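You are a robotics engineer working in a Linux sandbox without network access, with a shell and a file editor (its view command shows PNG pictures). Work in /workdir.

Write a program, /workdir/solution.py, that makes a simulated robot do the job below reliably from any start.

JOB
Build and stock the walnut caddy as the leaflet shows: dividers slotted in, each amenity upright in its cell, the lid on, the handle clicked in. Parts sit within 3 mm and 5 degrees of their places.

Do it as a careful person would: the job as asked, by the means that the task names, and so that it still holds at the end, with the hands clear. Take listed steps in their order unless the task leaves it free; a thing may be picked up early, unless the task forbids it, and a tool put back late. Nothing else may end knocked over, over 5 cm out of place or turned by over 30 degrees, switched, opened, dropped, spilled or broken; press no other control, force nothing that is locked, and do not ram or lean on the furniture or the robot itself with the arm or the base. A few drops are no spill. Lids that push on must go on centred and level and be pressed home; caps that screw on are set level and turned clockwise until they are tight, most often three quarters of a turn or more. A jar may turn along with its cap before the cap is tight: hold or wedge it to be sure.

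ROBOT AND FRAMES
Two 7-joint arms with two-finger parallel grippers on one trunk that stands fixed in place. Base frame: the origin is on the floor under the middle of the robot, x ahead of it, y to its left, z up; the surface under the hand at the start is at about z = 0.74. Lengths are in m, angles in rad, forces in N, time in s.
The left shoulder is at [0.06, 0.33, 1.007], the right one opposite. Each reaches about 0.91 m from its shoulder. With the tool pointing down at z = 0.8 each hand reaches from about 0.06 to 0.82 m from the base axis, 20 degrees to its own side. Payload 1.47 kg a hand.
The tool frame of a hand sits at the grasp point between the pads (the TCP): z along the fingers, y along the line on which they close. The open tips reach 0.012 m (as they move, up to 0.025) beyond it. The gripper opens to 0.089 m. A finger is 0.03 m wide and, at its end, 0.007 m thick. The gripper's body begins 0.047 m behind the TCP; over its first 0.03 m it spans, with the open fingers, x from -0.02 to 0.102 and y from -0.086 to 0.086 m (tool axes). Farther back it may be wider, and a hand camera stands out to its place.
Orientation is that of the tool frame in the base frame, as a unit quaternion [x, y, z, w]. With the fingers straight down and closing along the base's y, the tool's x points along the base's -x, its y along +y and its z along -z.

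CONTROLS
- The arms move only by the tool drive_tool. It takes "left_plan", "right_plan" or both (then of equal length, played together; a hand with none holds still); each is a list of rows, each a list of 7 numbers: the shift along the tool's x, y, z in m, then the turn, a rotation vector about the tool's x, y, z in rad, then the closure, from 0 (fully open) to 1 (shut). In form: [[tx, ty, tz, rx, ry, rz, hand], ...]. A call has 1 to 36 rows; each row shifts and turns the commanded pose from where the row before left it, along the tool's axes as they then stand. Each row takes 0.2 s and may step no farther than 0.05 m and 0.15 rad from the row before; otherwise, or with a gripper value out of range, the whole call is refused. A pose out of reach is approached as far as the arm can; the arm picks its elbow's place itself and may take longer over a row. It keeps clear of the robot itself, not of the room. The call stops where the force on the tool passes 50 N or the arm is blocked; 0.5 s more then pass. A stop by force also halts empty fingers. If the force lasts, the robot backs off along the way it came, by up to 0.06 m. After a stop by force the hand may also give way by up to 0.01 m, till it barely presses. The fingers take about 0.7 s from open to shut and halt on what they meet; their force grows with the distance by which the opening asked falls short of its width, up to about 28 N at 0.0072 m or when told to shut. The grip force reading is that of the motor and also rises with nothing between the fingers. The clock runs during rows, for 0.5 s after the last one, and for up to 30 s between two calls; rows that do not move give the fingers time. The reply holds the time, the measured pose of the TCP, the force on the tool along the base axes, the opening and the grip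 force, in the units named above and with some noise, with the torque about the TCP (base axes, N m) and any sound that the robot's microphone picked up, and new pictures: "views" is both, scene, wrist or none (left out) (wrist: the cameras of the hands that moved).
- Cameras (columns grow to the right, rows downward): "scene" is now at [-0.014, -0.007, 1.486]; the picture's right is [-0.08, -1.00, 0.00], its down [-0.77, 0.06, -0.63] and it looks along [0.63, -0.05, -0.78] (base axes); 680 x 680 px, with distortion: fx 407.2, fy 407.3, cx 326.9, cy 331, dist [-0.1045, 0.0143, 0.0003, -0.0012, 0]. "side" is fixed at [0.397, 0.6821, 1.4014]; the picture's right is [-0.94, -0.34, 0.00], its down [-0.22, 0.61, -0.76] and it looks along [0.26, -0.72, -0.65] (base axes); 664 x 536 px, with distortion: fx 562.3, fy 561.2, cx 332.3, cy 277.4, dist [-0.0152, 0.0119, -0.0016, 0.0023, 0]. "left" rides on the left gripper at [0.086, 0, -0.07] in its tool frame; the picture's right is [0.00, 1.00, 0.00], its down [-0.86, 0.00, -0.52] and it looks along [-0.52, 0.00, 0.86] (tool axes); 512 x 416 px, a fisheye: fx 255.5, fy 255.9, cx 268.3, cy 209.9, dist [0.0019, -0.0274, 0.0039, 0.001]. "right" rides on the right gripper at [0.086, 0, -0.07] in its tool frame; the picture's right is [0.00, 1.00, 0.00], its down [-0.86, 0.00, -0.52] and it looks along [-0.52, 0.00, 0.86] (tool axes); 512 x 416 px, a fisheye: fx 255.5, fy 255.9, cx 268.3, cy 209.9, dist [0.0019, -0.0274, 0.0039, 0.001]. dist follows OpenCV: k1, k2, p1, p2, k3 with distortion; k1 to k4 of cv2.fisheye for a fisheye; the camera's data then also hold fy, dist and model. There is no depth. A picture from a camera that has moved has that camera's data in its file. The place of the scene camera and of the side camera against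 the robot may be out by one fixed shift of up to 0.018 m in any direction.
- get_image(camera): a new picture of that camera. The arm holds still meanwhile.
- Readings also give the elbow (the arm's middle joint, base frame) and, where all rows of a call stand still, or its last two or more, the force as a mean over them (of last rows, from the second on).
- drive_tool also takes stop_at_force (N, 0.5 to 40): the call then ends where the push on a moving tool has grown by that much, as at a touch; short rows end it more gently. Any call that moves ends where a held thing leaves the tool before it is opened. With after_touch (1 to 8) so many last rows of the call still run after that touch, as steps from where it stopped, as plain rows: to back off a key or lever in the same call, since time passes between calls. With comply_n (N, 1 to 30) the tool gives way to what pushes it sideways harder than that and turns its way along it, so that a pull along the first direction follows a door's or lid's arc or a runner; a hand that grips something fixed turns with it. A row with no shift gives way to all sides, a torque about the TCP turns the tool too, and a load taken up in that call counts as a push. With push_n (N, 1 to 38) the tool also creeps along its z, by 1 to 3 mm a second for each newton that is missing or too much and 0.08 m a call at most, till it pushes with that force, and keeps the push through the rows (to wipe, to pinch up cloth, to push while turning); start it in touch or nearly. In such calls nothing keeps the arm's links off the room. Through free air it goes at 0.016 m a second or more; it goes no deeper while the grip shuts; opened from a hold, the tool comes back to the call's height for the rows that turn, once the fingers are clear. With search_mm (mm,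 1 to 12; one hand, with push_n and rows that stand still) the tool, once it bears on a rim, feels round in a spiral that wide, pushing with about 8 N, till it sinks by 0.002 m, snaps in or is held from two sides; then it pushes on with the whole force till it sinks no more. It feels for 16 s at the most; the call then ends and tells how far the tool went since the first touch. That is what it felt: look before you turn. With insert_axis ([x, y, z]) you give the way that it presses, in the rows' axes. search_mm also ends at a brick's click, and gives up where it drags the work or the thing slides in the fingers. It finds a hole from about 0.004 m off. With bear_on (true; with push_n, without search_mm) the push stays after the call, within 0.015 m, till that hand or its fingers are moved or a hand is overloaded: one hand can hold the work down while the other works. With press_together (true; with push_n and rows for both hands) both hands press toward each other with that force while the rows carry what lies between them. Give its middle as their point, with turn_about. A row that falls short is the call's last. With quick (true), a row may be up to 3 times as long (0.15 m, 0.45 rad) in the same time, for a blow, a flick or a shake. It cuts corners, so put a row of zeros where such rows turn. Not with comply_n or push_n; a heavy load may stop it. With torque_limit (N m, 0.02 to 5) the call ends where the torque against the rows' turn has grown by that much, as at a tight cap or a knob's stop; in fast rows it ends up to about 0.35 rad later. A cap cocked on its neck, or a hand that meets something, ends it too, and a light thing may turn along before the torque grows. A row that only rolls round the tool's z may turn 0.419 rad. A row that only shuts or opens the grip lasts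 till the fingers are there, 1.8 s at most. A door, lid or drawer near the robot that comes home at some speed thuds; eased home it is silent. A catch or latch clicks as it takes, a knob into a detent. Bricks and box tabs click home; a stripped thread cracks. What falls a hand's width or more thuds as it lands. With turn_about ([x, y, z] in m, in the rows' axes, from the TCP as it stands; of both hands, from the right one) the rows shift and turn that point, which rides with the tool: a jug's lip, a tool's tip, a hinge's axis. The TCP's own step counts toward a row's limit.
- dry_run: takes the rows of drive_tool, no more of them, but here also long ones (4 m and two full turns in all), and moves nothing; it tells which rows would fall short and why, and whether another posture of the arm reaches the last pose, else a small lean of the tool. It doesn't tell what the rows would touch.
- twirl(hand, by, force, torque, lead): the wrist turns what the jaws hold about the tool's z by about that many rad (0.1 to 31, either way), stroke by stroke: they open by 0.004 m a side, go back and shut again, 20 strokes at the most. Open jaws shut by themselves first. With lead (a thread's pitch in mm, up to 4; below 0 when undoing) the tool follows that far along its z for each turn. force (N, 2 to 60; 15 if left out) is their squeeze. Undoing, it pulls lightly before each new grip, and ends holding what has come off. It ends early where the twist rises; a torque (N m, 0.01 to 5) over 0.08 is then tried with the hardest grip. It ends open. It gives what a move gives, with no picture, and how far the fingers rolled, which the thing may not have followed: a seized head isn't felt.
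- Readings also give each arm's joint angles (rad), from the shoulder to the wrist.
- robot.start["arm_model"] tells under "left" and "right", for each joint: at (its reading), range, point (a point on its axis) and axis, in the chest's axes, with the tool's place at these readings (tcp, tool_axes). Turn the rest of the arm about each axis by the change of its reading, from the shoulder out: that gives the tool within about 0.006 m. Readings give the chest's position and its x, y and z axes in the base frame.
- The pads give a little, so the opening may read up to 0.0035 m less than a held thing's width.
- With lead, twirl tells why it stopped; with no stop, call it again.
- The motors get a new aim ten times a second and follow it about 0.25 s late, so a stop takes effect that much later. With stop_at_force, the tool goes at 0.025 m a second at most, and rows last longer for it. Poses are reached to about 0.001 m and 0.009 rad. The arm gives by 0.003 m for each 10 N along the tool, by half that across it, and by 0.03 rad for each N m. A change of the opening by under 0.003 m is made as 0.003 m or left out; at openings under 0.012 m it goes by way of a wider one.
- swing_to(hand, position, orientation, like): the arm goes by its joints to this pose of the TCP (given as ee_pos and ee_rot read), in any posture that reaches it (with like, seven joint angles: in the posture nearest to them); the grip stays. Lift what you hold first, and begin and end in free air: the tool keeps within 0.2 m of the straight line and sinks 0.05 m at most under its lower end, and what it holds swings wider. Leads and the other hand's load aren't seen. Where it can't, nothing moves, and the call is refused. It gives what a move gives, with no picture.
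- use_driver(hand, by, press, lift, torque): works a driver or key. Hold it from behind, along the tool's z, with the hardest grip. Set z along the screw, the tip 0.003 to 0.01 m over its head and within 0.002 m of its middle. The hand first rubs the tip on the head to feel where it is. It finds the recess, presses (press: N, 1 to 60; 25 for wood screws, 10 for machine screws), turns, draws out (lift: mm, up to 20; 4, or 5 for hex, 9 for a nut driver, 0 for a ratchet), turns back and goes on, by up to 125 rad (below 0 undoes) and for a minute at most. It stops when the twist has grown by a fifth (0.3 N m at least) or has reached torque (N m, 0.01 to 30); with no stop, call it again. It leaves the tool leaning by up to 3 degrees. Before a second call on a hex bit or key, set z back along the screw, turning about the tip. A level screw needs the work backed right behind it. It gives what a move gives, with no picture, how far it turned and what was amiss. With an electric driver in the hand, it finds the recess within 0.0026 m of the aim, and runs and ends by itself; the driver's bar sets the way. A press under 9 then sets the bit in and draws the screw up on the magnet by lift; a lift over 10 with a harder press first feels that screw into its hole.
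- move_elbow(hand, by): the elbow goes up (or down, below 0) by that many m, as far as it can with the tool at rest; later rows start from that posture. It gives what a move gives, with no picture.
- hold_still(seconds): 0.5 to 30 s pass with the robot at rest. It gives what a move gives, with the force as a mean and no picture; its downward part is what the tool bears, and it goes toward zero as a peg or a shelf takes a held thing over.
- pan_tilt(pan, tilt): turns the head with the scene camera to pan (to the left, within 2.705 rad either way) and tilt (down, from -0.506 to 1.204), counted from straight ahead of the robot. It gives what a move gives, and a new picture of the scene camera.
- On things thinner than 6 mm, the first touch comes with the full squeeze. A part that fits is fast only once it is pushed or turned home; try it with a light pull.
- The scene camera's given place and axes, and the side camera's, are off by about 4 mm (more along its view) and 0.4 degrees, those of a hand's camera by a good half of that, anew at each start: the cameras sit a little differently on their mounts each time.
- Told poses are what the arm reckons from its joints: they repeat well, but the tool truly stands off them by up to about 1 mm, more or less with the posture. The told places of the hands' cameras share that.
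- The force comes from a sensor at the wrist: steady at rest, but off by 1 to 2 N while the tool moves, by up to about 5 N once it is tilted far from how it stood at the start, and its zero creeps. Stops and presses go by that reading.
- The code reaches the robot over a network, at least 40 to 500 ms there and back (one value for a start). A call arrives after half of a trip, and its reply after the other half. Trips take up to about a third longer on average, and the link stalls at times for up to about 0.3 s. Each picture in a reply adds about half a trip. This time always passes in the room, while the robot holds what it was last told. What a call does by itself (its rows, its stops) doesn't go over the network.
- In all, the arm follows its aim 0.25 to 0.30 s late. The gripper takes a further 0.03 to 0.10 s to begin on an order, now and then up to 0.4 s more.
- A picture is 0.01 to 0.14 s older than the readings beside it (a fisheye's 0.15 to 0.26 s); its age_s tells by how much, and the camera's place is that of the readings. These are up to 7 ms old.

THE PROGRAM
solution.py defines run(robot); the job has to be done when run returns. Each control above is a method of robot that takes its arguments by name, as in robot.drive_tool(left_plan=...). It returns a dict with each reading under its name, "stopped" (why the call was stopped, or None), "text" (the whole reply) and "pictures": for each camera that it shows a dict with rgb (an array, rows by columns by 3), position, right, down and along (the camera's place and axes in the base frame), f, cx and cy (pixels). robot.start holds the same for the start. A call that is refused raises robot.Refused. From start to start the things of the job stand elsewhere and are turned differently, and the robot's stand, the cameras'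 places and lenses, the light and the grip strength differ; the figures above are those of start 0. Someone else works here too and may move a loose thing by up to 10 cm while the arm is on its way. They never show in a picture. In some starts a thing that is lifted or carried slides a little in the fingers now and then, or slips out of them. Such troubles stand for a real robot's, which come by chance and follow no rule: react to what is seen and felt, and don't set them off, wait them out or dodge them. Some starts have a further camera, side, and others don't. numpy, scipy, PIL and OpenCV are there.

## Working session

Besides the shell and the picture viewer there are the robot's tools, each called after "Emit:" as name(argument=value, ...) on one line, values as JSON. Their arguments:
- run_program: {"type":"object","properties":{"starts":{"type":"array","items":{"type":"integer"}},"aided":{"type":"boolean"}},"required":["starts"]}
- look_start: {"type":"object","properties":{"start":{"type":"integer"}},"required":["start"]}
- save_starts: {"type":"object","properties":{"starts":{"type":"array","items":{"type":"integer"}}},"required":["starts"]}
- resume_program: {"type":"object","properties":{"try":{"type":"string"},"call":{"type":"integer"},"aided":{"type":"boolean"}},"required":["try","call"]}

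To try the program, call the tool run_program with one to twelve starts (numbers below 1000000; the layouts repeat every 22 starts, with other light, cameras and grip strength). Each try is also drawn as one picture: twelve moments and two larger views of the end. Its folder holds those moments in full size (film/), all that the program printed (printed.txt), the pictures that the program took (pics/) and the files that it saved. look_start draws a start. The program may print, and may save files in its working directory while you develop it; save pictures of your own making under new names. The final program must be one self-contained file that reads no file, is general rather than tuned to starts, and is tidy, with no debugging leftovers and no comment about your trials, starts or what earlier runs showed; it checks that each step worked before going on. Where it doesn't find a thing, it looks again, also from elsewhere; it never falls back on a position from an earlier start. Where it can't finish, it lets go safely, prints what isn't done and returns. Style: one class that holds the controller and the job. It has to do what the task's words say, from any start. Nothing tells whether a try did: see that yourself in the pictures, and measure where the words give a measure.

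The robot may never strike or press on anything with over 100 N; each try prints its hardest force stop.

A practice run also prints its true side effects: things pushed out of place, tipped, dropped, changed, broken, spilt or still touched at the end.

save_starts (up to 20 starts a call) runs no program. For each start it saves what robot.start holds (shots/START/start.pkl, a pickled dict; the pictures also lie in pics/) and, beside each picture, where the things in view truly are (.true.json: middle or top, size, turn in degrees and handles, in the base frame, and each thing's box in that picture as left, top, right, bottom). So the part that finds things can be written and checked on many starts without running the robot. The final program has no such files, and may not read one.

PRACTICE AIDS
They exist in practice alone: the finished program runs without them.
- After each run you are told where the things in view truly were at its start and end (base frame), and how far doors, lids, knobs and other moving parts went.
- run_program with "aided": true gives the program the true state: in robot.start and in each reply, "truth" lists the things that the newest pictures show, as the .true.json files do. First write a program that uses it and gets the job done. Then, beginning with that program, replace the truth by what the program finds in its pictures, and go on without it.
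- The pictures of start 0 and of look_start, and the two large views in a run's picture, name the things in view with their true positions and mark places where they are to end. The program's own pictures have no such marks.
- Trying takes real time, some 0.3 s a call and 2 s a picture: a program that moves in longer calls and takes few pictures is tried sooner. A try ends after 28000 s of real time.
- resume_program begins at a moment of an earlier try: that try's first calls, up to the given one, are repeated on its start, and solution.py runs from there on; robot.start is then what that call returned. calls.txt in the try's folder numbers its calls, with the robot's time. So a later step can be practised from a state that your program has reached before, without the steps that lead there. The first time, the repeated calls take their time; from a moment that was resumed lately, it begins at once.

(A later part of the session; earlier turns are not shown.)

Emit:
run_program(starts=[176,177,178,180,183,186,190,191,193,196], aided=true)

```text
start 176: the program ran to its end; ended at 1707 s after 653 calls; force stops 0; side effects: none; picture: runs/036_start176/film.png
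truly, at the start (base frame, m): long divider middle [0.68, 0.035, 0.767], turned -90.0 degrees; long divider middle [0.718, 0.035, 0.767], turned -90.0 degrees; short divider middle [0.605, 0.345, 0.767], turned 0.0 degrees; short divider middle [0.605, 0.3, 0.767], turned 0.0 degrees; short divider middle [0.605, 0.255, 0.767], turned 0.0 degrees; mouth rinse middle [0.731, -0.272, 0.798], turned -110.0 degrees; hair balm middle [0.731, -0.128, 0.798], turned -95.0 degrees; bath foam middle [0.655, -0.293, 0.798], turned 106.0 degrees; hand cream middle [0.731, -0.2, 0.798], turned -65.0 degrees; sewing kit carton middle [0.569, -0.272, 0.785], turned -97.0 degrees; shoe sponge carton middle [0.65, -0.2, 0.785], turned -92.0 degrees; cotton buds carton middle [0.569, -0.2, 0.785], turned -87.0 degrees; shaving foam carton middle [0.65, -0.128, 0.785], turned -82.0 degrees; face scrub pot middle [0.509, -0.252, 0.775], turned -52.0 degrees; body butter pot middle [0.428, -0.223, 0.763], turned -104.0 degrees; foot soak pot middle [0.569, -0.128, 0.775], turned -90.0 degrees
truly, at the end (base frame, m): long divider middle [0.532, 0.055, 0.777], turned -90.0 degrees; long divider middle [0.584, 0.055, 0.777], turned -90.0 degrees; short divider middle [0.558, 0.107, 0.777], turned 0.0 degrees; short divider middle [0.558, 0.055, 0.777], turned 0.0 degrees; short divider middle [0.558, 0.003, 0.777], turned 0.0 degrees; mouth rinse middle [0.61, 0.133, 0.808], turned -80.0 degrees; hair balm middle [0.609, 0.081, 0.808], turned -65.0 degrees; bath foam middle [0.609, 0.029, 0.808], turned 154.0 degrees; hand cream middle [0.608, -0.024, 0.808], turned -60.0 degrees; sewing kit carton middle [0.557, 0.132, 0.795], turned 0.0 degrees; shoe sponge carton middle [0.558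, 0.082, 0.795], turned -90.0 degrees; cotton buds carton middle [0.558, 0.03, 0.795], turned -90.0 degrees; shaving foam carton middle [0.558, -0.023, 0.795], turned -90.0 degrees; face scrub pot middle [0.507, 0.132, 0.785], turned -21.0 degrees; body butter pot middle [0.506, 0.08, 0.785], turned -74.0 degrees; foot soak pot middle [0.506, 0.028, 0.785], turned -75.0 degrees
The caddy is built and stocked.
tries [2, 1, 1, 1, 1, 1, 1, 3, 1, 1, 1, 1, 1, 2, 1, 1, 1, 6, 2]

start 177: the program ran to its end; ended at 1887 s after 812 calls; force stops 0; side effects: none; picture: runs/036_start177/film.png
truly, at the start (base frame, m): long divider middle [0.68, -0.065, 0.767], turned -90.0 degrees; long divider middle [0.718, -0.065, 0.767], turned -90.0 degrees; short divider middle [0.605, 0.245, 0.767], turned 0.0 degrees; short divider middle [0.605, 0.2, 0.767], turned 0.0 degrees; short divider middle [0.605, 0.155, 0.767], turned 0.0 degrees; mouth rinse middle [0.838, -0.398, 0.757], turned -91.0 degrees; hair balm middle [0.712, -0.206, 0.798], turned 144.0 degrees; bath foam middle [0.687, -0.48, 0.756], turned -4.0 degrees; hand cream middle [0.834, -0.314, 0.756], turned -87.0 degrees; sewing kit carton middle [0.569, -0.372, 0.785], turned -97.0 degrees; shoe sponge carton middle [0.65, -0.3, 0.785], turned -92.0 degrees; cotton buds carton middle [0.569, -0.3, 0.785], turned -87.0 degrees; shaving foam carton middle [0.609, -0.229, 0.785], turned -57.0 degrees; face scrub pot middle [0.46, -0.349, 0.775], turned 78.0 degrees; body butter pot middle [0.402, -0.412, 0.763], turned -134.0 degrees; foot soak pot middle [0.631, -0.393, 0.775], turned 68.0 degrees
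truly, at the end (base frame, m): long divider middle [0.532, -0.045, 0.777], turned -90.0 degrees; long divider middle [0.584, -0.045, 0.777], turned -90.0 degrees; short divider middle [0.558, 0.007, 0.777], turned 0.0 degrees; short divider middle [0.558, -0.045, 0.777], turned 0.0 degrees; short divider middle [0.558, -0.096, 0.777], turned 0.0 degrees; mouth rinse middle [0.609, 0.031, 0.808], turned 109.0 degrees; hair balm middle [0.61, -0.018, 0.808], turned 159.0 degrees; bath foam middle [0.609, -0.072, 0.808], turned 157.0 degrees; hand cream middle [0.611, -0.122, 0.808], turned -128.0 degrees; sewing kit carton middle [0.558, 0.033, 0.795], turned 0.0 degrees; shoe sponge carton middle [0.558, -0.019, 0.795], turned -90.0 degrees; cotton buds carton middle [0.558, -0.071, 0.795], turned -90.0 degrees; shaving foam carton middle [0.557, -0.122, 0.795], turned 1.0 degrees; face scrub pot middle [0.505, 0.033, 0.785], turned 124.0 degrees; body butter pot middle [0.506, -0.019, 0.785], turned -89.0 degrees; foot soak pot middle [0.505, -0.072, 0.785], turned -35.0 degrees
The caddy is built and stocked.
tries [1, 1, 1, 2, 1, 5, 1, 1, 3, 2, 3, 1, 1, 3, 1, 1, 3, 3, 3]

start 178: the program ran to its end; ended at 1781 s after 786 calls; force stops 0; side effects: none; picture: runs/036_start178/film.png
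truly, at the start (base frame, m): long divider middle [0.68, 0.085, 0.767], turned -90.0 degrees; long divider middle [0.718, 0.085, 0.767], turned -90.0 degrees; short divider middle [0.605, 0.395, 0.767], turned 0.0 degrees; short divider middle [0.605, 0.35, 0.767], turned 0.0 degrees; short divider middle [0.605, 0.305, 0.767], turned 0.0 degrees; mouth rinse middle [0.843, -0.311, 0.756], turned 93.0 degrees; hair balm middle [0.731, -0.078, 0.798], turned -95.0 degrees; bath foam middle [0.677, -0.207, 0.798], turned -84.0 degrees; hand cream middle [0.761, -0.178, 0.798], turned -25.0 degrees; sewing kit carton middle [0.592, -0.215, 0.785], turned -101.0 degrees; shoe sponge carton middle [0.65, -0.15, 0.785], turned -92.0 degrees; cotton buds carton middle [0.569, -0.15, 0.785], turned -87.0 degrees; shaving foam carton middle [0.671, -0.084, 0.785], turned 128.0 degrees; face scrub pot middle [0.535, -0.242, 0.775], turned 167.0 degrees; body butter pot middle [0.431, -0.233, 0.763], turned -107.0 degrees; foot soak pot middle [0.569, -0.078, 0.775], turned -90.0 degrees
truly, at the end (base frame, m): long divider middle [0.532, 0.105, 0.777], turned -90.0 degrees; long divider middle [0.584, 0.105, 0.777], turned -90.0 degrees; short divider middle [0.558, 0.157, 0.777], turned 0.0 degrees; short divider middle [0.558, 0.105, 0.777], turned 0.0 degrees; short divider middle [0.558, 0.053, 0.777], turned -180.0 degrees; mouth rinse middle [0.609, 0.183, 0.808], turned 81.0 degrees; hair balm middle [0.61, 0.131, 0.808], turned -79.0 degrees; bath foam middle [0.61, 0.079, 0.808], turned -54.0 degrees; hand cream middle [0.61, 0.027, 0.808], turned -10.0 degrees; sewing kit carton middle [0.559, 0.183, 0.795], turned 0.0 degrees; shoe sponge carton middle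 [0.557, 0.13, 0.795], turned -90.0 degrees; cotton buds carton middle [0.558, 0.079, 0.795], turned -90.0 degrees; shaving foam carton middle [0.558, 0.028, 0.795], turned 90.0 degrees; face scrub pot middle [0.506, 0.183, 0.785], turned -165.0 degrees; body butter pot middle [0.506, 0.13, 0.785], turned -78.0 degrees; foot soak pot middle [0.506, 0.078, 0.785], turned -122.0 degrees
The caddy is built and stocked.
tries [2, 1, 4, 3, 2, 3, 1, 1, 1, 11, 1, 1, 1, 1, 1, 1, 1, 2, 2]

start 180: the program ran to its end; ended at 1394 s after 643 calls; force stops 0; side effects: none; picture: runs/036_start180/film.png
truly, at the start (base frame, m): long divider middle [0.68, 0.135, 0.767], turned -90.0 degrees; long divider middle [0.718, 0.135, 0.767], turned -90.0 degrees; short divider middle [0.605, 0.445, 0.767], turned 0.0 degrees; short divider middle [0.605, 0.4, 0.767], turned 0.0 degrees; short divider middle [0.605, 0.355, 0.767], turned 0.0 degrees; mouth rinse middle [0.731, -0.199, 0.798], turned -1.0 degrees; hair balm middle [0.659, -0.034, 0.798], turned -11.0 degrees; bath foam middle [0.628, -0.172, 0.798], turned -51.0 degrees; hand cream middle [0.725, -0.118, 0.798], turned 100.0 degrees; sewing kit carton middle [0.569, -0.172, 0.785], turned -97.0 degrees; shoe sponge carton middle [0.65, -0.1, 0.785], turned -92.0 degrees; cotton buds carton middle [0.569, -0.1, 0.785], turned -87.0 degrees; shaving foam carton middle [0.691, 0.293, 0.785], turned 175.0 degrees; face scrub pot middle [0.511, -0.014, 0.775], turned -9.0 degrees; body butter pot middle [0.404, -0.173, 0.763], turned -62.0 degrees; foot soak pot middle [0.569, -0.028, 0.775], turned -90.0 degrees
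truly, at the end (base frame, m): long divider middle [0.532, 0.155, 0.777], turned -90.0 degrees; long divider middle [0.584, 0.155, 0.777], turned -90.0 degrees; short divider middle [0.558, 0.207, 0.777], turned 0.0 degrees; short divider middle [0.558, 0.155, 0.777], turned 0.0 degrees; short divider middle [0.558, 0.103, 0.777], turned 0.0 degrees; mouth rinse middle [0.61, 0.231, 0.808], turned 45.0 degrees; hair balm middle [0.61, 0.181, 0.808], turned 5.0 degrees; bath foam middle [0.609, 0.129, 0.808], turned -21.0 degrees; hand cream middle [0.611, 0.076, 0.808], turned 114.0 degrees; sewing kit carton middle [0.558, 0.233, 0.795], turned -90.0 degrees; shoe sponge carton middle [0.559, 0.182, 0.795], turned -90.0 degrees; cotton buds carton middle [0.558, 0.13, 0.795], turned -90.0 degrees; shaving foam carton middle [0.559, 0.078, 0.795], turned 90.0 degrees; face scrub pot middle [0.506, 0.234, 0.785], turned -82.0 degrees; body butter pot middle [0.506, 0.181, 0.785], turned -29.0 degrees; foot soak pot middle [0.505, 0.129, 0.785], turned -75.0 degrees
The caddy is built and stocked.
tries [1, 1, 1, 3, 1, 1, 1, 2, 3, 1, 1, 1, 1, 2, 3, 2, 1, 3, 2]

start 183: the program ran to its end; ended at 1827 s after 751 calls; force stops 0; side effects: none; picture: runs/036_start183/film.png
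truly, at the start (base frame, m): long divider middle [0.68, 0.085, 0.767], turned -90.0 degrees; long divider middle [0.718, 0.085, 0.767], turned -90.0 degrees; short divider middle [0.605, 0.395, 0.767], turned 0.0 degrees; short divider middle [0.605, 0.35, 0.767], turned 0.0 degrees; short divider middle [0.605, 0.305, 0.767], turned 0.0 degrees; mouth rinse middle [0.654, -0.334, 0.756], turned -4.0 degrees; hair balm middle [0.731, -0.078, 0.798], turned -95.0 degrees; bath foam middle [0.626, -0.242, 0.798], turned 105.0 degrees; hand cream middle [0.731, -0.15, 0.798], turned -65.0 degrees; sewing kit carton middle [0.569, -0.222, 0.785], turned -97.0 degrees; shoe sponge carton middle [0.672, -0.16, 0.785], turned -67.0 degrees; cotton buds carton middle [0.569, -0.15, 0.785], turned -87.0 degrees; shaving foam carton middle [0.666, -0.063, 0.785], turned 20.0 degrees; face scrub pot middle [0.488, -0.222, 0.775], turned -90.0 degrees; body butter pot middle [0.427, -0.051, 0.763], turned -19.0 degrees; foot soak pot middle [0.569, -0.078, 0.775], turned -90.0 degrees
truly, at the end (base frame, m): long divider middle [0.532, 0.105, 0.777], turned -90.0 degrees; long divider middle [0.584, 0.105, 0.777], turned -90.0 degrees; short divider middle [0.558, 0.157, 0.777], turned 0.0 degrees; short divider middle [0.558, 0.105, 0.777], turned 0.0 degrees; short divider middle [0.558, 0.053, 0.777], turned 0.0 degrees; mouth rinse middle [0.609, 0.183, 0.808], turned 143.0 degrees; hair balm middle [0.61, 0.131, 0.808], turned -79.0 degrees; bath foam middle [0.609, 0.078, 0.808], turned 126.0 degrees; hand cream middle [0.61, 0.027, 0.808], turned -50.0 degrees; sewing kit carton middle [0.557, 0.182, 0.795], turned -180.0 degrees; shoe sponge carton middle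 [0.559, 0.131, 0.795], turned -90.0 degrees; cotton buds carton middle [0.557, 0.079, 0.795], turned -90.0 degrees; shaving foam carton middle [0.558, 0.028, 0.795], turned 0.0 degrees; face scrub pot middle [0.507, 0.183, 0.785], turned -60.0 degrees; body butter pot middle [0.506, 0.131, 0.785], turned -81.0 degrees; foot soak pot middle [0.506, 0.078, 0.785], turned -78.0 degrees
The caddy is built and stocked.
tries [1, 1, 1, 2, 2, 1, 1, 2, 1, 2, 1, 2, 1, 1, 1, 4, 1, 2, 5]

start 186: the program ran to its end; ended at 1816 s after 705 calls; force stops 0; side effects: none; picture: runs/036_start186/film.png
truly, at the start (base frame, m): long divider middle [0.68, 0.035, 0.767], turned -90.0 degrees; long divider middle [0.718, 0.035, 0.767], turned -90.0 degrees; short divider middle [0.605, 0.345, 0.767], turned 0.0 degrees; short divider middle [0.605, 0.3, 0.767], turned 0.0 degrees; short divider middle [0.605, 0.255, 0.767], turned 0.0 degrees; mouth rinse middle [0.748, -0.377, 0.756], turned 178.0 degrees; hair balm middle [0.713, -0.129, 0.798], turned -79.0 degrees; bath foam middle [0.673, -0.301, 0.798], turned -173.0 degrees; hand cream middle [0.731, -0.2, 0.798], turned -65.0 degrees; sewing kit carton middle [0.579, -0.298, 0.785], turned 82.0 degrees; shoe sponge carton middle [0.667, -0.19, 0.785], turned 138.0 degrees; cotton buds carton middle [0.569, -0.2, 0.785], turned -87.0 degrees; shaving foam carton middle [0.65, -0.128, 0.785], turned -82.0 degrees; face scrub pot middle [0.515, -0.248, 0.775], turned 178.0 degrees; body butter pot middle [0.477, -0.115, 0.775], turned -10.0 degrees; foot soak pot middle [0.569, -0.128, 0.775], turned -90.0 degrees
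truly, at the end (base frame, m): long divider middle [0.532, 0.055, 0.777], turned -90.0 degrees; long divider middle [0.584, 0.055, 0.777], turned -90.0 degrees; short divider middle [0.558, 0.107, 0.777], turned 0.0 degrees; short divider middle [0.557, 0.055, 0.777], turned 0.0 degrees; short divider middle [0.558, 0.003, 0.777], turned 0.0 degrees; mouth rinse middle [0.609, 0.133, 0.808], turned -69.0 degrees; hair balm middle [0.609, 0.081, 0.808], turned -66.0 degrees; bath foam middle [0.61, 0.029, 0.808], turned -143.0 degrees; hand cream middle [0.61, -0.023, 0.808], turned -50.0 degrees; sewing kit carton middle [0.556, 0.133, 0.795], turned 180.0 degrees; shoe sponge carton middle [0.557, 0.081, 0.795], turned 90.0 degrees; cotton buds carton middle [0.557, 0.029, 0.795], turned -90.0 degrees; shaving foam carton middle [0.558, -0.023, 0.795], turned -90.0 degrees; face scrub pot middle [0.506, 0.133, 0.785], turned -151.0 degrees; body butter pot middle [0.506, 0.081, 0.785], turned 5.0 degrees; foot soak pot middle [0.505, 0.028, 0.785], turned 169.0 degrees
The caddy is built and stocked.
tries [2, 1, 1, 2, 1, 1, 2, 1, 1, 1, 4, 1, 1, 1, 1, 1, 5, 3, 2]

start 190: the program ran to its end; ended at 1932 s after 800 calls; force stops 3, the hardest at 60 N; side effects: none; picture: runs/036_start190/film.png
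truly, at the start (base frame, m): long divider middle [0.73, 0.135, 0.767], turned -90.0 degrees; long divider middle [0.768, 0.135, 0.767], turned -90.0 degrees; short divider middle [0.655, 0.445, 0.767], turned 0.0 degrees; short divider middle [0.655, 0.4, 0.767], turned 0.0 degrees; short divider middle [0.655, 0.355, 0.767], turned 0.0 degrees; mouth rinse middle [0.744, -0.277, 0.756], turned -3.0 degrees; hair balm middle [0.781, -0.028, 0.798], turned -95.0 degrees; bath foam middle [0.686, -0.262, 0.756], turned -177.0 degrees; hand cream middle [0.872, -0.124, 0.757], turned 92.0 degrees; sewing kit carton middle [0.619, -0.172, 0.785], turned -97.0 degrees; shoe sponge carton middle [0.687, -0.117, 0.785], turned -159.0 degrees; cotton buds carton middle [0.619, -0.1, 0.785], turned -87.0 degrees; shaving foam carton middle [0.698, -0.017, 0.785], turned -71.0 degrees; face scrub pot middle [0.443, -0.114, 0.763], turned 12.0 degrees; body butter pot middle [0.518, -0.192, 0.775], turned 10.0 degrees; foot soak pot middle [0.619, -0.028, 0.775], turned -90.0 degrees
truly, at the end (base frame, m): long divider middle [0.582, 0.155, 0.777], turned -90.0 degrees; long divider middle [0.634, 0.155, 0.777], turned -90.0 degrees; short divider middle [0.608, 0.207, 0.777], turned 0.0 degrees; short divider middle [0.608, 0.155, 0.777], turned 0.0 degrees; short divider middle [0.608, 0.104, 0.777], turned 0.0 degrees; mouth rinse middle [0.66, 0.234, 0.808], turned 128.0 degrees; hair balm middle [0.66, 0.181, 0.808], turned -79.0 degrees; bath foam middle [0.661, 0.13, 0.808], turned -143.0 degrees; hand cream middle [0.661, 0.077, 0.808], turned 138.0 degrees; sewing kit carton middle [0.606, 0.233, 0.795], turned -90.0 degrees; shoe sponge carton middle [0.608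, 0.182, 0.795], turned 180.0 degrees; cotton buds carton middle [0.608, 0.13, 0.795], turned -90.0 degrees; shaving foam carton middle [0.607, 0.075, 0.795], turned -89.0 degrees; face scrub pot middle [0.556, 0.234, 0.785], turned 42.0 degrees; body butter pot middle [0.556, 0.181, 0.785], turned 40.0 degrees; foot soak pot middle [0.557, 0.128, 0.785], turned -72.0 degrees
The caddy is built and stocked.
tries [1, 1, 2, 1, 1, 1, 1, 1, 3, 1, 2, 1, 7, 1, 1, 1, 4, 2, 1]

start 191: the program ran to its end; ended at 1393 s after 586 calls; force stops 0; side effects: none; picture: runs/036_start191/film.png
truly, at the start (base frame, m): long divider middle [0.73, 0.085, 0.767], turned -90.0 degrees; long divider middle [0.768, 0.085, 0.767], turned -90.0 degrees; short divider middle [0.655, 0.395, 0.767], turned 0.0 degrees; short divider middle [0.655, 0.35, 0.767], turned 0.0 degrees; short divider middle [0.655, 0.305, 0.767], turned 0.0 degrees; mouth rinse middle [0.879, -0.219, 0.756], turned 90.0 degrees; hair balm middle [0.788, -0.056, 0.798], turned -136.0 degrees; bath foam middle [0.676, -0.239, 0.798], turned -131.0 degrees; hand cream middle [0.757, -0.165, 0.798], turned -10.0 degrees; sewing kit carton middle [0.619, -0.222, 0.785], turned -97.0 degrees; shoe sponge carton middle [0.7, -0.15, 0.785], turned -92.0 degrees; cotton buds carton middle [0.619, -0.15, 0.785], turned -87.0 degrees; shaving foam carton middle [0.67, -0.079, 0.785], turned -138.0 degrees; face scrub pot middle [0.458, -0.262, 0.763], turned 176.0 degrees; body butter pot middle [0.448, -0.139, 0.763], turned 177.0 degrees; foot soak pot middle [0.755, -0.248, 0.775], turned 145.0 degrees
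truly, at the end (base frame, m): long divider middle [0.582, 0.105, 0.777], turned -90.0 degrees; long divider middle [0.634, 0.105, 0.777], turned -90.0 degrees; short divider middle [0.607, 0.158, 0.777], turned 0.0 degrees; short divider middle [0.608, 0.105, 0.777], turned 0.0 degrees; short divider middle [0.608, 0.053, 0.777], turned 0.0 degrees; mouth rinse middle [0.659, 0.183, 0.808], turned -172.0 degrees; hair balm middle [0.659, 0.131, 0.808], turned -120.0 degrees; bath foam middle [0.661, 0.079, 0.808], turned -100.0 degrees; hand cream middle [0.66, 0.027, 0.808], turned 5.0 degrees; sewing kit carton middle [0.609, 0.183, 0.795], turned 0.0 degrees; shoe sponge carton middle [0.608, 0.132, 0.795], turned -90.0 degrees; cotton buds carton middle [0.607, 0.079, 0.795], turned -90.0 degrees; shaving foam carton middle [0.608, 0.027, 0.795], turned -90.0 degrees; face scrub pot middle [0.557, 0.183, 0.785], turned -153.0 degrees; body butter pot middle [0.556, 0.131, 0.785], turned -152.0 degrees; foot soak pot middle [0.557, 0.078, 0.785], turned 130.0 degrees
The caddy is built and stocked.
tries [1, 2, 1, 1, 1, 2, 1, 1, 1, 1, 1, 1, 3, 1, 1, 1, 2, 1, 3]

start 193: the program ran to its end; ended at 2344 s after 997 calls; force stops 0; side effects: none; picture: runs/036_start193/film.png
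truly, at the start (base frame, m): long divider middle [0.68, 0.035, 0.767], turned -90.0 degrees; long divider middle [0.718, 0.035, 0.767], turned -90.0 degrees; short divider middle [0.605, 0.345, 0.767], turned 0.0 degrees; short divider middle [0.605, 0.3, 0.767], turned 0.0 degrees; short divider middle [0.605, 0.255, 0.767], turned 0.0 degrees; mouth rinse middle [0.699, -0.276, 0.798], turned -86.0 degrees; hair balm middle [0.724, -0.135, 0.798], turned 71.0 degrees; bath foam middle [0.636, -0.298, 0.798], turned 118.0 degrees; hand cream middle [0.731, -0.2, 0.798], turned -65.0 degrees; sewing kit carton middle [0.569, -0.272, 0.785], turned -97.0 degrees; shoe sponge carton middle [0.823, -0.295, 0.758], turned -19.0 degrees; cotton buds carton middle [0.569, -0.2, 0.785], turned -87.0 degrees; shaving foam carton middle [0.65, -0.128, 0.785], turned -82.0 degrees; face scrub pot middle [0.499, -0.234, 0.775], turned -172.0 degrees; body butter pot middle [0.501, -0.36, 0.758], turned -178.0 degrees; foot soak pot middle [0.569, -0.128, 0.775], turned -90.0 degrees
truly, at the end (base frame, m): long divider middle [0.532, 0.055, 0.777], turned -90.0 degrees; long divider middle [0.584, 0.055, 0.777], turned -90.0 degrees; short divider middle [0.558, 0.107, 0.777], turned 0.0 degrees; short divider middle [0.558, 0.055, 0.777], turned 0.0 degrees; short divider middle [0.558, 0.004, 0.777], turned 0.0 degrees; mouth rinse middle [0.609, 0.133, 0.808], turned -53.0 degrees; hair balm middle [0.61, 0.083, 0.808], turned 41.0 degrees; bath foam middle [0.611, 0.03, 0.808], turned 148.0 degrees; hand cream middle [0.611, -0.023, 0.808], turned -28.0 degrees; sewing kit carton middle [0.558, 0.132, 0.795], turned 0.0 degrees; shoe sponge carton middle [0.558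, 0.081, 0.795], turned -90.0 degrees; cotton buds carton middle [0.557, 0.029, 0.795], turned -90.0 degrees; shaving foam carton middle [0.557, -0.023, 0.795], turned -90.0 degrees; face scrub pot middle [0.507, 0.134, 0.785], turned -143.0 degrees; body butter pot middle [0.507, 0.081, 0.785], turned -115.0 degrees; foot soak pot middle [0.506, 0.029, 0.785], turned -76.0 degrees
The caddy is built and stocked.
tries [1, 1, 1, 1, 1, 2, 5, 2, 4, 2, 5, 3, 2, 1, 1, 3, 1, 5, 2]

start 196: the program ran to its end; ended at 1594 s after 689 calls; force stops 0; side effects: none; picture: runs/036_start196/film.png
truly, at the start (base frame, m): long divider middle [0.68, -0.015, 0.767], turned -90.0 degrees; long divider middle [0.718, -0.015, 0.767], turned -90.0 degrees; short divider middle [0.605, 0.295, 0.767], turned 0.0 degrees; short divider middle [0.605, 0.25, 0.767], turned 0.0 degrees; short divider middle [0.605, 0.205, 0.767], turned 0.0 degrees; mouth rinse middle [0.764, -0.321, 0.798], turned -56.0 degrees; hair balm middle [0.734, -0.166, 0.798], turned 85.0 degrees; bath foam middle [0.638, -0.339, 0.798], turned 54.0 degrees; hand cream middle [0.702, -0.263, 0.798], turned 13.0 degrees; sewing kit carton middle [0.569, -0.322, 0.785], turned -97.0 degrees; shoe sponge carton middle [0.624, -0.263, 0.785], turned -172.0 degrees; cotton buds carton middle [0.569, -0.25, 0.785], turned -87.0 degrees; shaving foam carton middle [0.65, -0.178, 0.785], turned -82.0 degrees; face scrub pot middle [0.493, -0.392, 0.758], turned 177.0 degrees; body butter pot middle [0.392, -0.3, 0.763], turned 71.0 degrees; foot soak pot middle [0.569, -0.178, 0.775], turned -90.0 degrees
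truly, at the end (base frame, m): long divider middle [0.532, 0.005, 0.777], turned -90.0 degrees; long divider middle [0.584, 0.005, 0.777], turned -90.0 degrees; short divider middle [0.558, 0.057, 0.777], turned 0.0 degrees; short divider middle [0.558, 0.005, 0.777], turned 0.0 degrees; short divider middle [0.558, -0.047, 0.777], turned 0.0 degrees; mouth rinse middle [0.61, 0.083, 0.808], turned -11.0 degrees; hair balm middle [0.61, 0.031, 0.808], turned 102.0 degrees; bath foam middle [0.61, -0.02, 0.808], turned 84.0 degrees; hand cream middle [0.611, -0.072, 0.808], turned 29.0 degrees; sewing kit carton middle [0.558, 0.083, 0.795], turned 0.0 degrees; shoe sponge carton middle [0.559, 0.031, 0.795], turned -90.0 degrees; cotton buds carton middle [0.558, -0.021, 0.795], turned -90.0 degrees; shaving foam carton middle [0.558, -0.073, 0.795], turned -90.0 degrees; face scrub pot middle [0.506, 0.084, 0.785], turned -146.0 degrees; body butter pot middle [0.506, 0.031, 0.785], turned 101.0 degrees; foot soak pot middle [0.507, -0.02, 0.785], turned -76.0 degrees
The caddy is built and stocked.
tries [1, 1, 1, 2, 1, 1, 2, 1, 2, 1, 2, 1, 2, 2, 2, 1, 1, 3, 3]
```

```bash
cd /workdir && python mkfinal.py; wc -l solution.py; grep -n "above, start, end" src/*.py; grep -n "passed" runs/036_start190/log.txt | head; ls runs | tail -15
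```

```text
lines 2181 classes 1
unused name above 1818
undefined trouble 2175
unused local palette row
unused local drag above
2181 solution.py
src/65_carry.py:42:        above, start, end = path
1107:  #782 t1881 drive r [0.592, 0.0787, 0.9242] e[-1.2 2.5 42.4|7 -35 -4] F [-3.5, -2.0, 2.2] T [-0.03, 0.03, -0.03] gap 0.0396 0.5 stopped in row 9 (right hand): the force on the tool passed its limit at 58 N (the readings are from after the stop); the commanded pose is now the measured one hardest press of base, trunk or arm so far: 57 N | stopped in row 9 (right hand): the force on the tool passed its limit at 58 N (the readings are from after the stop); the commanded pose is now the measured one [0.864, 0.456, -0.152, 1.752, -0.719, 0.559, -1.838]
1112:  #785 t1890 drive l [0.5913, 0.0716, 0.9233] e[-1.9 -4.6 41.5|-0 -33 4] F [-1.8, -2.9, 3.7] T [0.01, 0.14, 0.0] gap 0.0408 0.0 stopped in row 16 (left hand): the force on the tool passed its limit at 60 N (the readings are from after the stop); the commanded pose is now the measured one hardest press of base, trunk or arm so far: 57 N | stopped in row 16 (left hand): the force on the tool passed its limit at 60 N (the readings are from after the stop); the commanded pose is now the measured one [0.789, 0.197, -0.328, 2.15, -0.796, 0.312, -1.953]
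1117:  #788 t1900 drive r [0.592, 0.0801, 0.9241] e[-1.2 3.9 42.3|-1 -41 -6] F [-2.5, -1.9, 2.7] T [-0.06, 0.0, -0.01] gap 0.0396 0.9 stopped in row 19 (right hand): the force on the tool passed its limit at 60 N (the readings are from after the stop); the commanded pose is now the measured one hardest press of base, trunk or arm so far: 57 N | stopped in row 19 (right hand): the force on the tool passed its limit at 60 N (the readings are from after the stop); the commanded pose is now the measured one [0.927, 0.463, -0.22, 1.751, -0.686, 0.548, -1.854]
034_start162
034_start163
034_start174
034_start175
035_start162
036_start176
036_start177
036_start178
036_start180
036_start183
036_start186
036_start190
036_start191
036_start193
036_start196
```

```bash
cd /workdir && sed -n 1040,1135p runs/036_start190/log.txt | cut -c1-230
```

```text
  #757 t1820 drive l [0.801, 0.3347, 0.8961] e[-0.6 0.2 0.0|1 -0 -3] F [1.0, -0.4, 0.3] T [0.05, 0.18, 0.01] gap 0.0396 0.1  hardest press of base, trunk or arm so far: 57 N 
  #758 t1822 drive l [0.801, 0.3347, 0.8962] e[-0.6 0.2 0.1|1 -0 -3] F [1.1, -0.5, 0.4] T [0.14, 0.2, 0.08] gap 0.0175 28.0  hardest press of base, trunk or arm so far: 57 N 
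   grip 0.0175 28.0 [ 1.1 -0.5  0.4] [-0.5938  0.193   0.1053]
  #759 t1826 drive l [0.8015, 0.3347, 1.0157] e[-0.1 0.2 -0.4|1 -0 -3] F [1.0, -0.6, -0.3] T [0.08, 0.19, 0.01] gap 0.0175 28.3  hardest press of base, trunk or arm so far: 57 N 
  #760 t1829 drive l [0.6042, 0.1567, 1.0157] e[-0.1 0.6 -0.4|-4 1 -2] F [1.1, -0.5, -0.5] T [0.06, 0.19, -0.01] gap 0.0175 27.9  hardest press of base, trunk or arm so far: 57 N 
   tray left [0.6080 0.1557 0.7517] tilt 0.0 az -67 yaw 0.0 0.87
  #762 t1832 swing r [0.4403, 0.0537, 1.0301]  F [0.5, -0.3, -1.0] T [0.09, 0.0, 0.03] gap 0.0888 0.0  hardest press of base, trunk or arm so far: 57 N 
  #763 t1834 drive r [0.4496, 0.0638, 1.032] e[0.7 -0.6 -0.2|2 1 -4] F [0.4, -0.3, -0.9] T [0.1, -0.01, 0.02] gap 0.0888 0.0  hardest press of base, trunk or arm so far: 57 N 
  #765 t1839 swing r [0.4009, -0.4185, 1.0299]  F [0.4, 0.0, -0.1] T [0.01, 0.07, -0.02] gap 0.0888 0.0  hardest press of base, trunk or arm so far: 57 N 
   tray right [0.6074 0.1561 0.7517] tilt 0.0 az -67 yaw -0.0 0.78
   load right 1 shift [ 0.3  0.9 -0.4] turn [ 0.5  0.3 -0.1] [1.   0.99]
  #766 t1841 drive l [0.6062, 0.1559, 0.941] e[0.1 0.1 -0.3|-1 -2 -2] F [1.0, -0.3, -0.4] T [0.04, 0.18, 0.0] gap 0.0175 28.3  hardest press of base, trunk or arm so far: 57 N 
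  #767 t1846 drive l [0.6056, 0.1557, 0.9125] e[-0.5 0.0 5.7|-3 -4 1] F [0.7, -0.5, 0.8] T [0.02, 0.11, 0.04] gap 0.0175 28.1 stopped in row 18 (left hand): the force on the tool changed by as much as was asked; the commanded pose
   in [0. 0. 0.] [-0.  -0.6  2.7]
  #768 t1848 drive l [0.6058, 0.1547, 0.9114] e[0.2 -1.0 -1.1|3 0 -2] F [-3.3, -0.5, 8.7] T [0.23, 0.25, 0.07] gap 0.0175 27.8  hardest press of base, trunk or arm so far: 57 N 
  #769 t1850 drive l [0.6071, 0.1549, 0.9101] e[1.5 -0.8 -2.4|-3 -11 -2] F [-5.0, 0.6, 17.1] T [0.25, 0.16, 0.09] gap 0.0175 27.2  heard: snap | hardest press of base, trunk or arm so far: 57 N 
  #770 t1852 drive l [0.6059, 0.1547, 0.9099] e[0.3 -1.0 -14.6|2 -10 -1] F [1.0, -2.2, -0.4] T [-0.05, -0.04, 0.05] gap 0.0175 28.1 stopped in row 2 (left hand): the force on the tool changed by as much as was asked; the commanded
  #771 t1853 drive l [0.6043, 0.1548, 0.9101] e[-1.6 0.1 -4.8|0 11 -1] F [2.1, -4.0, -0.1] T [0.09, 0.2, 0.01] gap 0.0175 27.9 stopped in row 4 (left hand): the force on the tool changed by as much as was asked; the commanded pose
   click 1 left 0.0002853405442877488
  #772 t1854 drive l [0.6052, 0.156, 0.91] e[0.9 1.2 -0.1|0 0 0] F [1.2, -0.4, 0.0] T [0.04, 0.19, 0.0] gap 0.0235 0.2  hardest press of base, trunk or arm so far: 57 N 
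  #773 t1856 drive l [0.5829, 0.1563, 0.966] e[0.7 1.4 0.1|-1 -1 -0] F [1.1, -0.5, 0.0] T [0.06, 0.18, 0.01] gap 0.0235 0.2  hardest press of base, trunk or arm so far: 57 N 
   misfit handle 0.0 0.0
== mark handle call 773 t1856 cpu 401
  #774 t1861 drive l [0.5507, 0.1563, 0.8998] e[0.5 0.6 -0.5|1 5 3] F [1.1, -0.7, 0.0] T [0.06, 0.18, 0.04] gap 0.0888 0.0  hardest press of base, trunk or arm so far: 57 N 
  #776 t1865 drive l [0.6042, 0.1313, 0.9126] e[0.7 1.2 -0.4|-1 1 0] F [0.9, -0.5, 0.5] T [0.05, 0.14, 0.04] gap 0.0888 0.1  hardest press of base, trunk or arm so far: 57 N 
  #778 t1868 drive l [0.5675, 0.1446, 1.0296] e[0.8 1.0 -0.4|-1 1 0] F [0.9, -0.6, 0.4] T [0.07, 0.13, 0.04] gap 0.0888 0.1  hardest press of base, trunk or arm so far: 57 N 
  #779 t1870 swing l [0.3994, 0.4199, 1.0305]  F [1.2, -0.5, -0.1] T [0.08, 0.2, -0.02] gap 0.0888 0.1  hardest press of base, trunk or arm so far: 57 N 
  #780 t1875 drive r [0.5502, 0.1567, 0.8999] e[-0.0 1.0 -0.4|2 1 1] F [0.5, -0.2, -0.9] T [0.04, 0.01, -0.01] gap 0.0888 0.0  hardest press of base, trunk or arm so far: 57 N 
   tray left [0.6082 0.1557 0.7516] tilt 0.0 az -67 yaw -0.0 0.87
   tray left [0.6075 0.1556 0.7516] tilt 0.0 az -67 yaw -0.1 0.88
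   tray right [0.6076 0.1561 0.7519] tilt 0.0 az -67 yaw 0.0 0.86
   tray left [0.6082 0.1557 0.7517] tilt 0.0 az -67 yaw -0.0 0.86
   tray left [0.6075 0.1556 0.7517] tilt 0.0 az -67 yaw -0.1 0.89
   tray right [0.6075 0.1561 0.7519] tilt 0.0 az -66 yaw 0.0 0.86
   track mouth rinse [0.6595 0.2350 0.7621] tilt 0.2 az 117 yaw 15.2 1.2 moved [-0.2 -0.3 -0.1]
   misfit mouth rinse 1.0 0.2
   track hair balm [0.6599 0.1820 0.7620] tilt 0.2 az -14 yaw -105.1 1.12 moved [ 0.1 -0.2 -0.1]
   misfit hair balm 0.5 0.2
   track bath foam [0.6610 0.1305 0.7621] tilt 0.2 az -137 yaw 15.0 1.19 moved [ 0.1 -0.2 -0.3]
   misfit bath foam 1.3 0.2
   track hand cream [0.6600 0.0781 0.7620] tilt 0.1 az -143 yaw 59.9 0.87 moved [-0.   0.1 -0.4]
   misfit hand cream 0.3 0.1
   track sewing kit [0.6064 0.2344 0.7614] tilt 0.2 az 140 yaw 179.9 1.15 moved [ 0.3 -0.1  0.1]
   marks None None
   misfit sewing kit 1.3 0.2
   track shoe sponge [0.6070 0.1820 0.7619] tilt 0.1 az -70 yaw 89.0 0.84 moved [-0.3 -0.3  0.1]
   marks 10.969206 None
   misfit shoe sponge 0.6 1.0
   track cotton buds [0.6075 0.1305 0.7618] tilt 0.2 az -177 yaw -89.3 1.17 moved [-0.1  0.1 -0. ]
   marks 7.5921144 None
   misfit cotton buds 0.4 0.7
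   track shaving foam [0.6060 0.0761 0.7616] tilt 0.1 az -174 yaw -90.3 1.15 moved [-0.3  0.   0.1]
   marks 4.0591846 None
   misfit shaving foam 2.6 0.3
   track face scrub [0.5549 0.2344 0.7615] tilt 0.3 az -127 yaw 30.2 1.17 moved [-0.  -0.4  0.1]
   marks None None
   misfit face scrub 0.8 0.3
   track body butter [0.5548 0.1817 0.7619] tilt 0.0 az 155 yaw 45.1 1.11 moved [-0.4 -0.3  0.3]
   marks 2.5937774 None
   misfit body butter 0.9 0.0
   track foot soak [0.5558 0.1291 0.7614] tilt 0.4 az -134 yaw -44.8 0.97 moved [-0.1 -0.2  0.3]
   marks 2.6421113 None
   misfit foot soak 1.1 0.4
   track lid [0.5559 0.0783 0.7990] tilt 0.2 az -154 yaw 0.1 1.03 moved [-0.1 -0.  -0.2]
   misfit lid 0.3 0.2
   misfit shaving foam 2.6 0.3
 plan shaving foam nudge r (sl35 w0.8 r0.4)>(sl35 w0.8 r-0.6) c2.4 g7
  #782 t1881 drive r [0.592, 0.0787, 0.9242] e[-1.2 2.5 42.4|7 -35 -4] F [-3.5, -2.0, 2.2] T [-0.03, 0.03, -0.03] gap 0.0396 0.5 stopped in row 9 (right hand): the force on the tool passed its limit at 58 N (the readings are from 
   misfit shaving foam 2.6 0.3
 plan shaving foam nudge l (sl35 w0.6 r0.4)>(sl35 w0.6 r-0.6) c2.9 g7
  #783 t1884 drive r [0.4877, -0.0013, 1.0297] e[-0.6 -0.3 -0.3|3 -2 -1] F [0.5, -0.1, -1.1] T [0.02, -0.01, -0.02] gap 0.0432 0.1  hardest press of base, trunk or arm so far: 57 N 
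  #784 t1886 swing r [0.3998, -0.4203, 1.03]  F [0.6, 0.1, -0.2] T [0.01, 0.11, -0.03] gap 0.0432 0.1  hardest press of base, trunk or arm so far: 57 N 
  #785 t1890 drive l [0.5913, 0.0716, 0.9233] e[-1.9 -4.6 41.5|-0 -33 4] F [-1.8, -2.9, 3.7] T [0.01, 0.14, 0.0] gap 0.0408 0.0 stopped in row 16 (left hand): the force on the tool passed its limit at 60 N (the readings are from a
   misfit shaving foam 2.6 0.3
 plan shaving foam nudge r (sl35 w0.8 r0.4)>(sl35 w0.8 r-0.6) c3.7 g7
  #786 t1894 drive l [0.5464, 0.0985, 1.029] e[0.9 4.7 -1.0|-2 3 6] F [1.2, -0.6, 0.4] T [0.05, 0.22, 0.04] gap 0.0437 0.0  hardest press of base, trunk or arm so far: 57 N 
  #787 t1896 swing l [0.3998, 0.42, 1.0305]  F [1.6, -0.3, 0.1] T [0.06, 0.24, -0.02] gap 0.0437 0.1  hardest press of base, trunk or arm so far: 57 N 
  #788 t1900 drive r [0.592, 0.0801, 0.9241] e[-1.2 3.9 42.3|-1 -41 -6] F [-2.5, -1.9, 2.7] T [-0.06, 0.0, -0.01] gap 0.0396 0.9 stopped in row 19 (right hand): the force on the tool passed its limit at 60 N (the readings are from
   misfit shaving foam 2.6 0.3
== mark shaving foam call 788 t1900 cpu 406
  #789 t1903 drive r [0.4883, -0.0038, 1.0295] e[0.6 -3.5 -0.5|9 2 3] F [0.5, -0.2, -1.1] T [0.04, -0.02, -0.01] gap 0.0432 0.1  hardest press of base, trunk or arm so far: 57 N 
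  #790 t1905 swing r [0.4006, -0.4196, 1.03]  F [0.0, 0.2, -0.5] T [-0.02, 0.01, -0.02] gap 0.0432 0.1  hardest press of base, trunk or arm so far: 57 N 
  #791 t1909 drive l [0.5492, 0.1559, 0.9008] e[-0.6 -0.2 0.3|4 -3 1] F [1.0, -0.4, 0.2] T [0.03, 0.19, 0.0] gap 0.0888 0.0  hardest press of base, trunk or arm so far: 57 N 
  #793 t1913 drive l [0.6032, 0.1302, 0.9142] e[0.1 -0.2 1.1|0 -3 -2] F [1.1, -0.3, 0.4] T [0.04, 0.19, 0.06] gap 0.0888 0.1  hardest press of base, trunk or arm so far: 57 N 
  #795 t1916 drive l [0.566, 0.1438, 1.0309] e[-0.8 0.0 0.9|-1 -5 -2] F [0.9, -0.4, 0.5] T [0.04, 0.15, 0.05] gap 0.0888 0.1  hardest press of base, trunk or arm so far: 57 N 
  #796 t1918 swing l [0.4, 0.4199, 1.0297]  F [1.2, -0.3, 0.1] T [0.06, 0.19, -0.02] gap 0.0888 0.0  hardest press of base, trunk or arm so far: 57 N 
  #797 t1924 drive r [0.5499, 0.1558, 0.901] e[0.1 -0.3 0.5|-3 1 1] F [0.4, -0.2, -1.2] T [0.04, -0.03, -0.01] gap 0.0888 0.1  hardest press of base, trunk or arm so far: 57 N 
   tray left [0.6079 0.1554 0.7515] tilt 0.0 az -67 yaw 0.1 0.87
   tray left [0.6078 0.1552 0.7518] tilt 0.0 az -67 yaw 0.0 0.88
   tray right [0.6076 0.1560 0.7517] tilt 0.0 az -67 yaw 0.1 0.84
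   tray left [0.6079 0.1554 0.7515] tilt 0.0 az -67 yaw 0.1 0.86
   tray left [0.6079 0.1551 0.7518] tilt 0.0 az -67 yaw 0.0 0.87
   tray right [0.6076 0.1560 0.7517] tilt 0.0 az -67 yaw 0.1 0.84
   track mouth rinse [0.6594 0.2350 0.7618] tilt 0.2 az 115 yaw 15.3 1.19 moved [ 0.   0.  -0.1]
   misfit mouth rinse 1.1 0.2
   track hair balm [0.6598 0.1821 0.7617] tilt 0.2 az -12 yaw -105.0 1.11 moved [-0.   0.1 -0.1]
```

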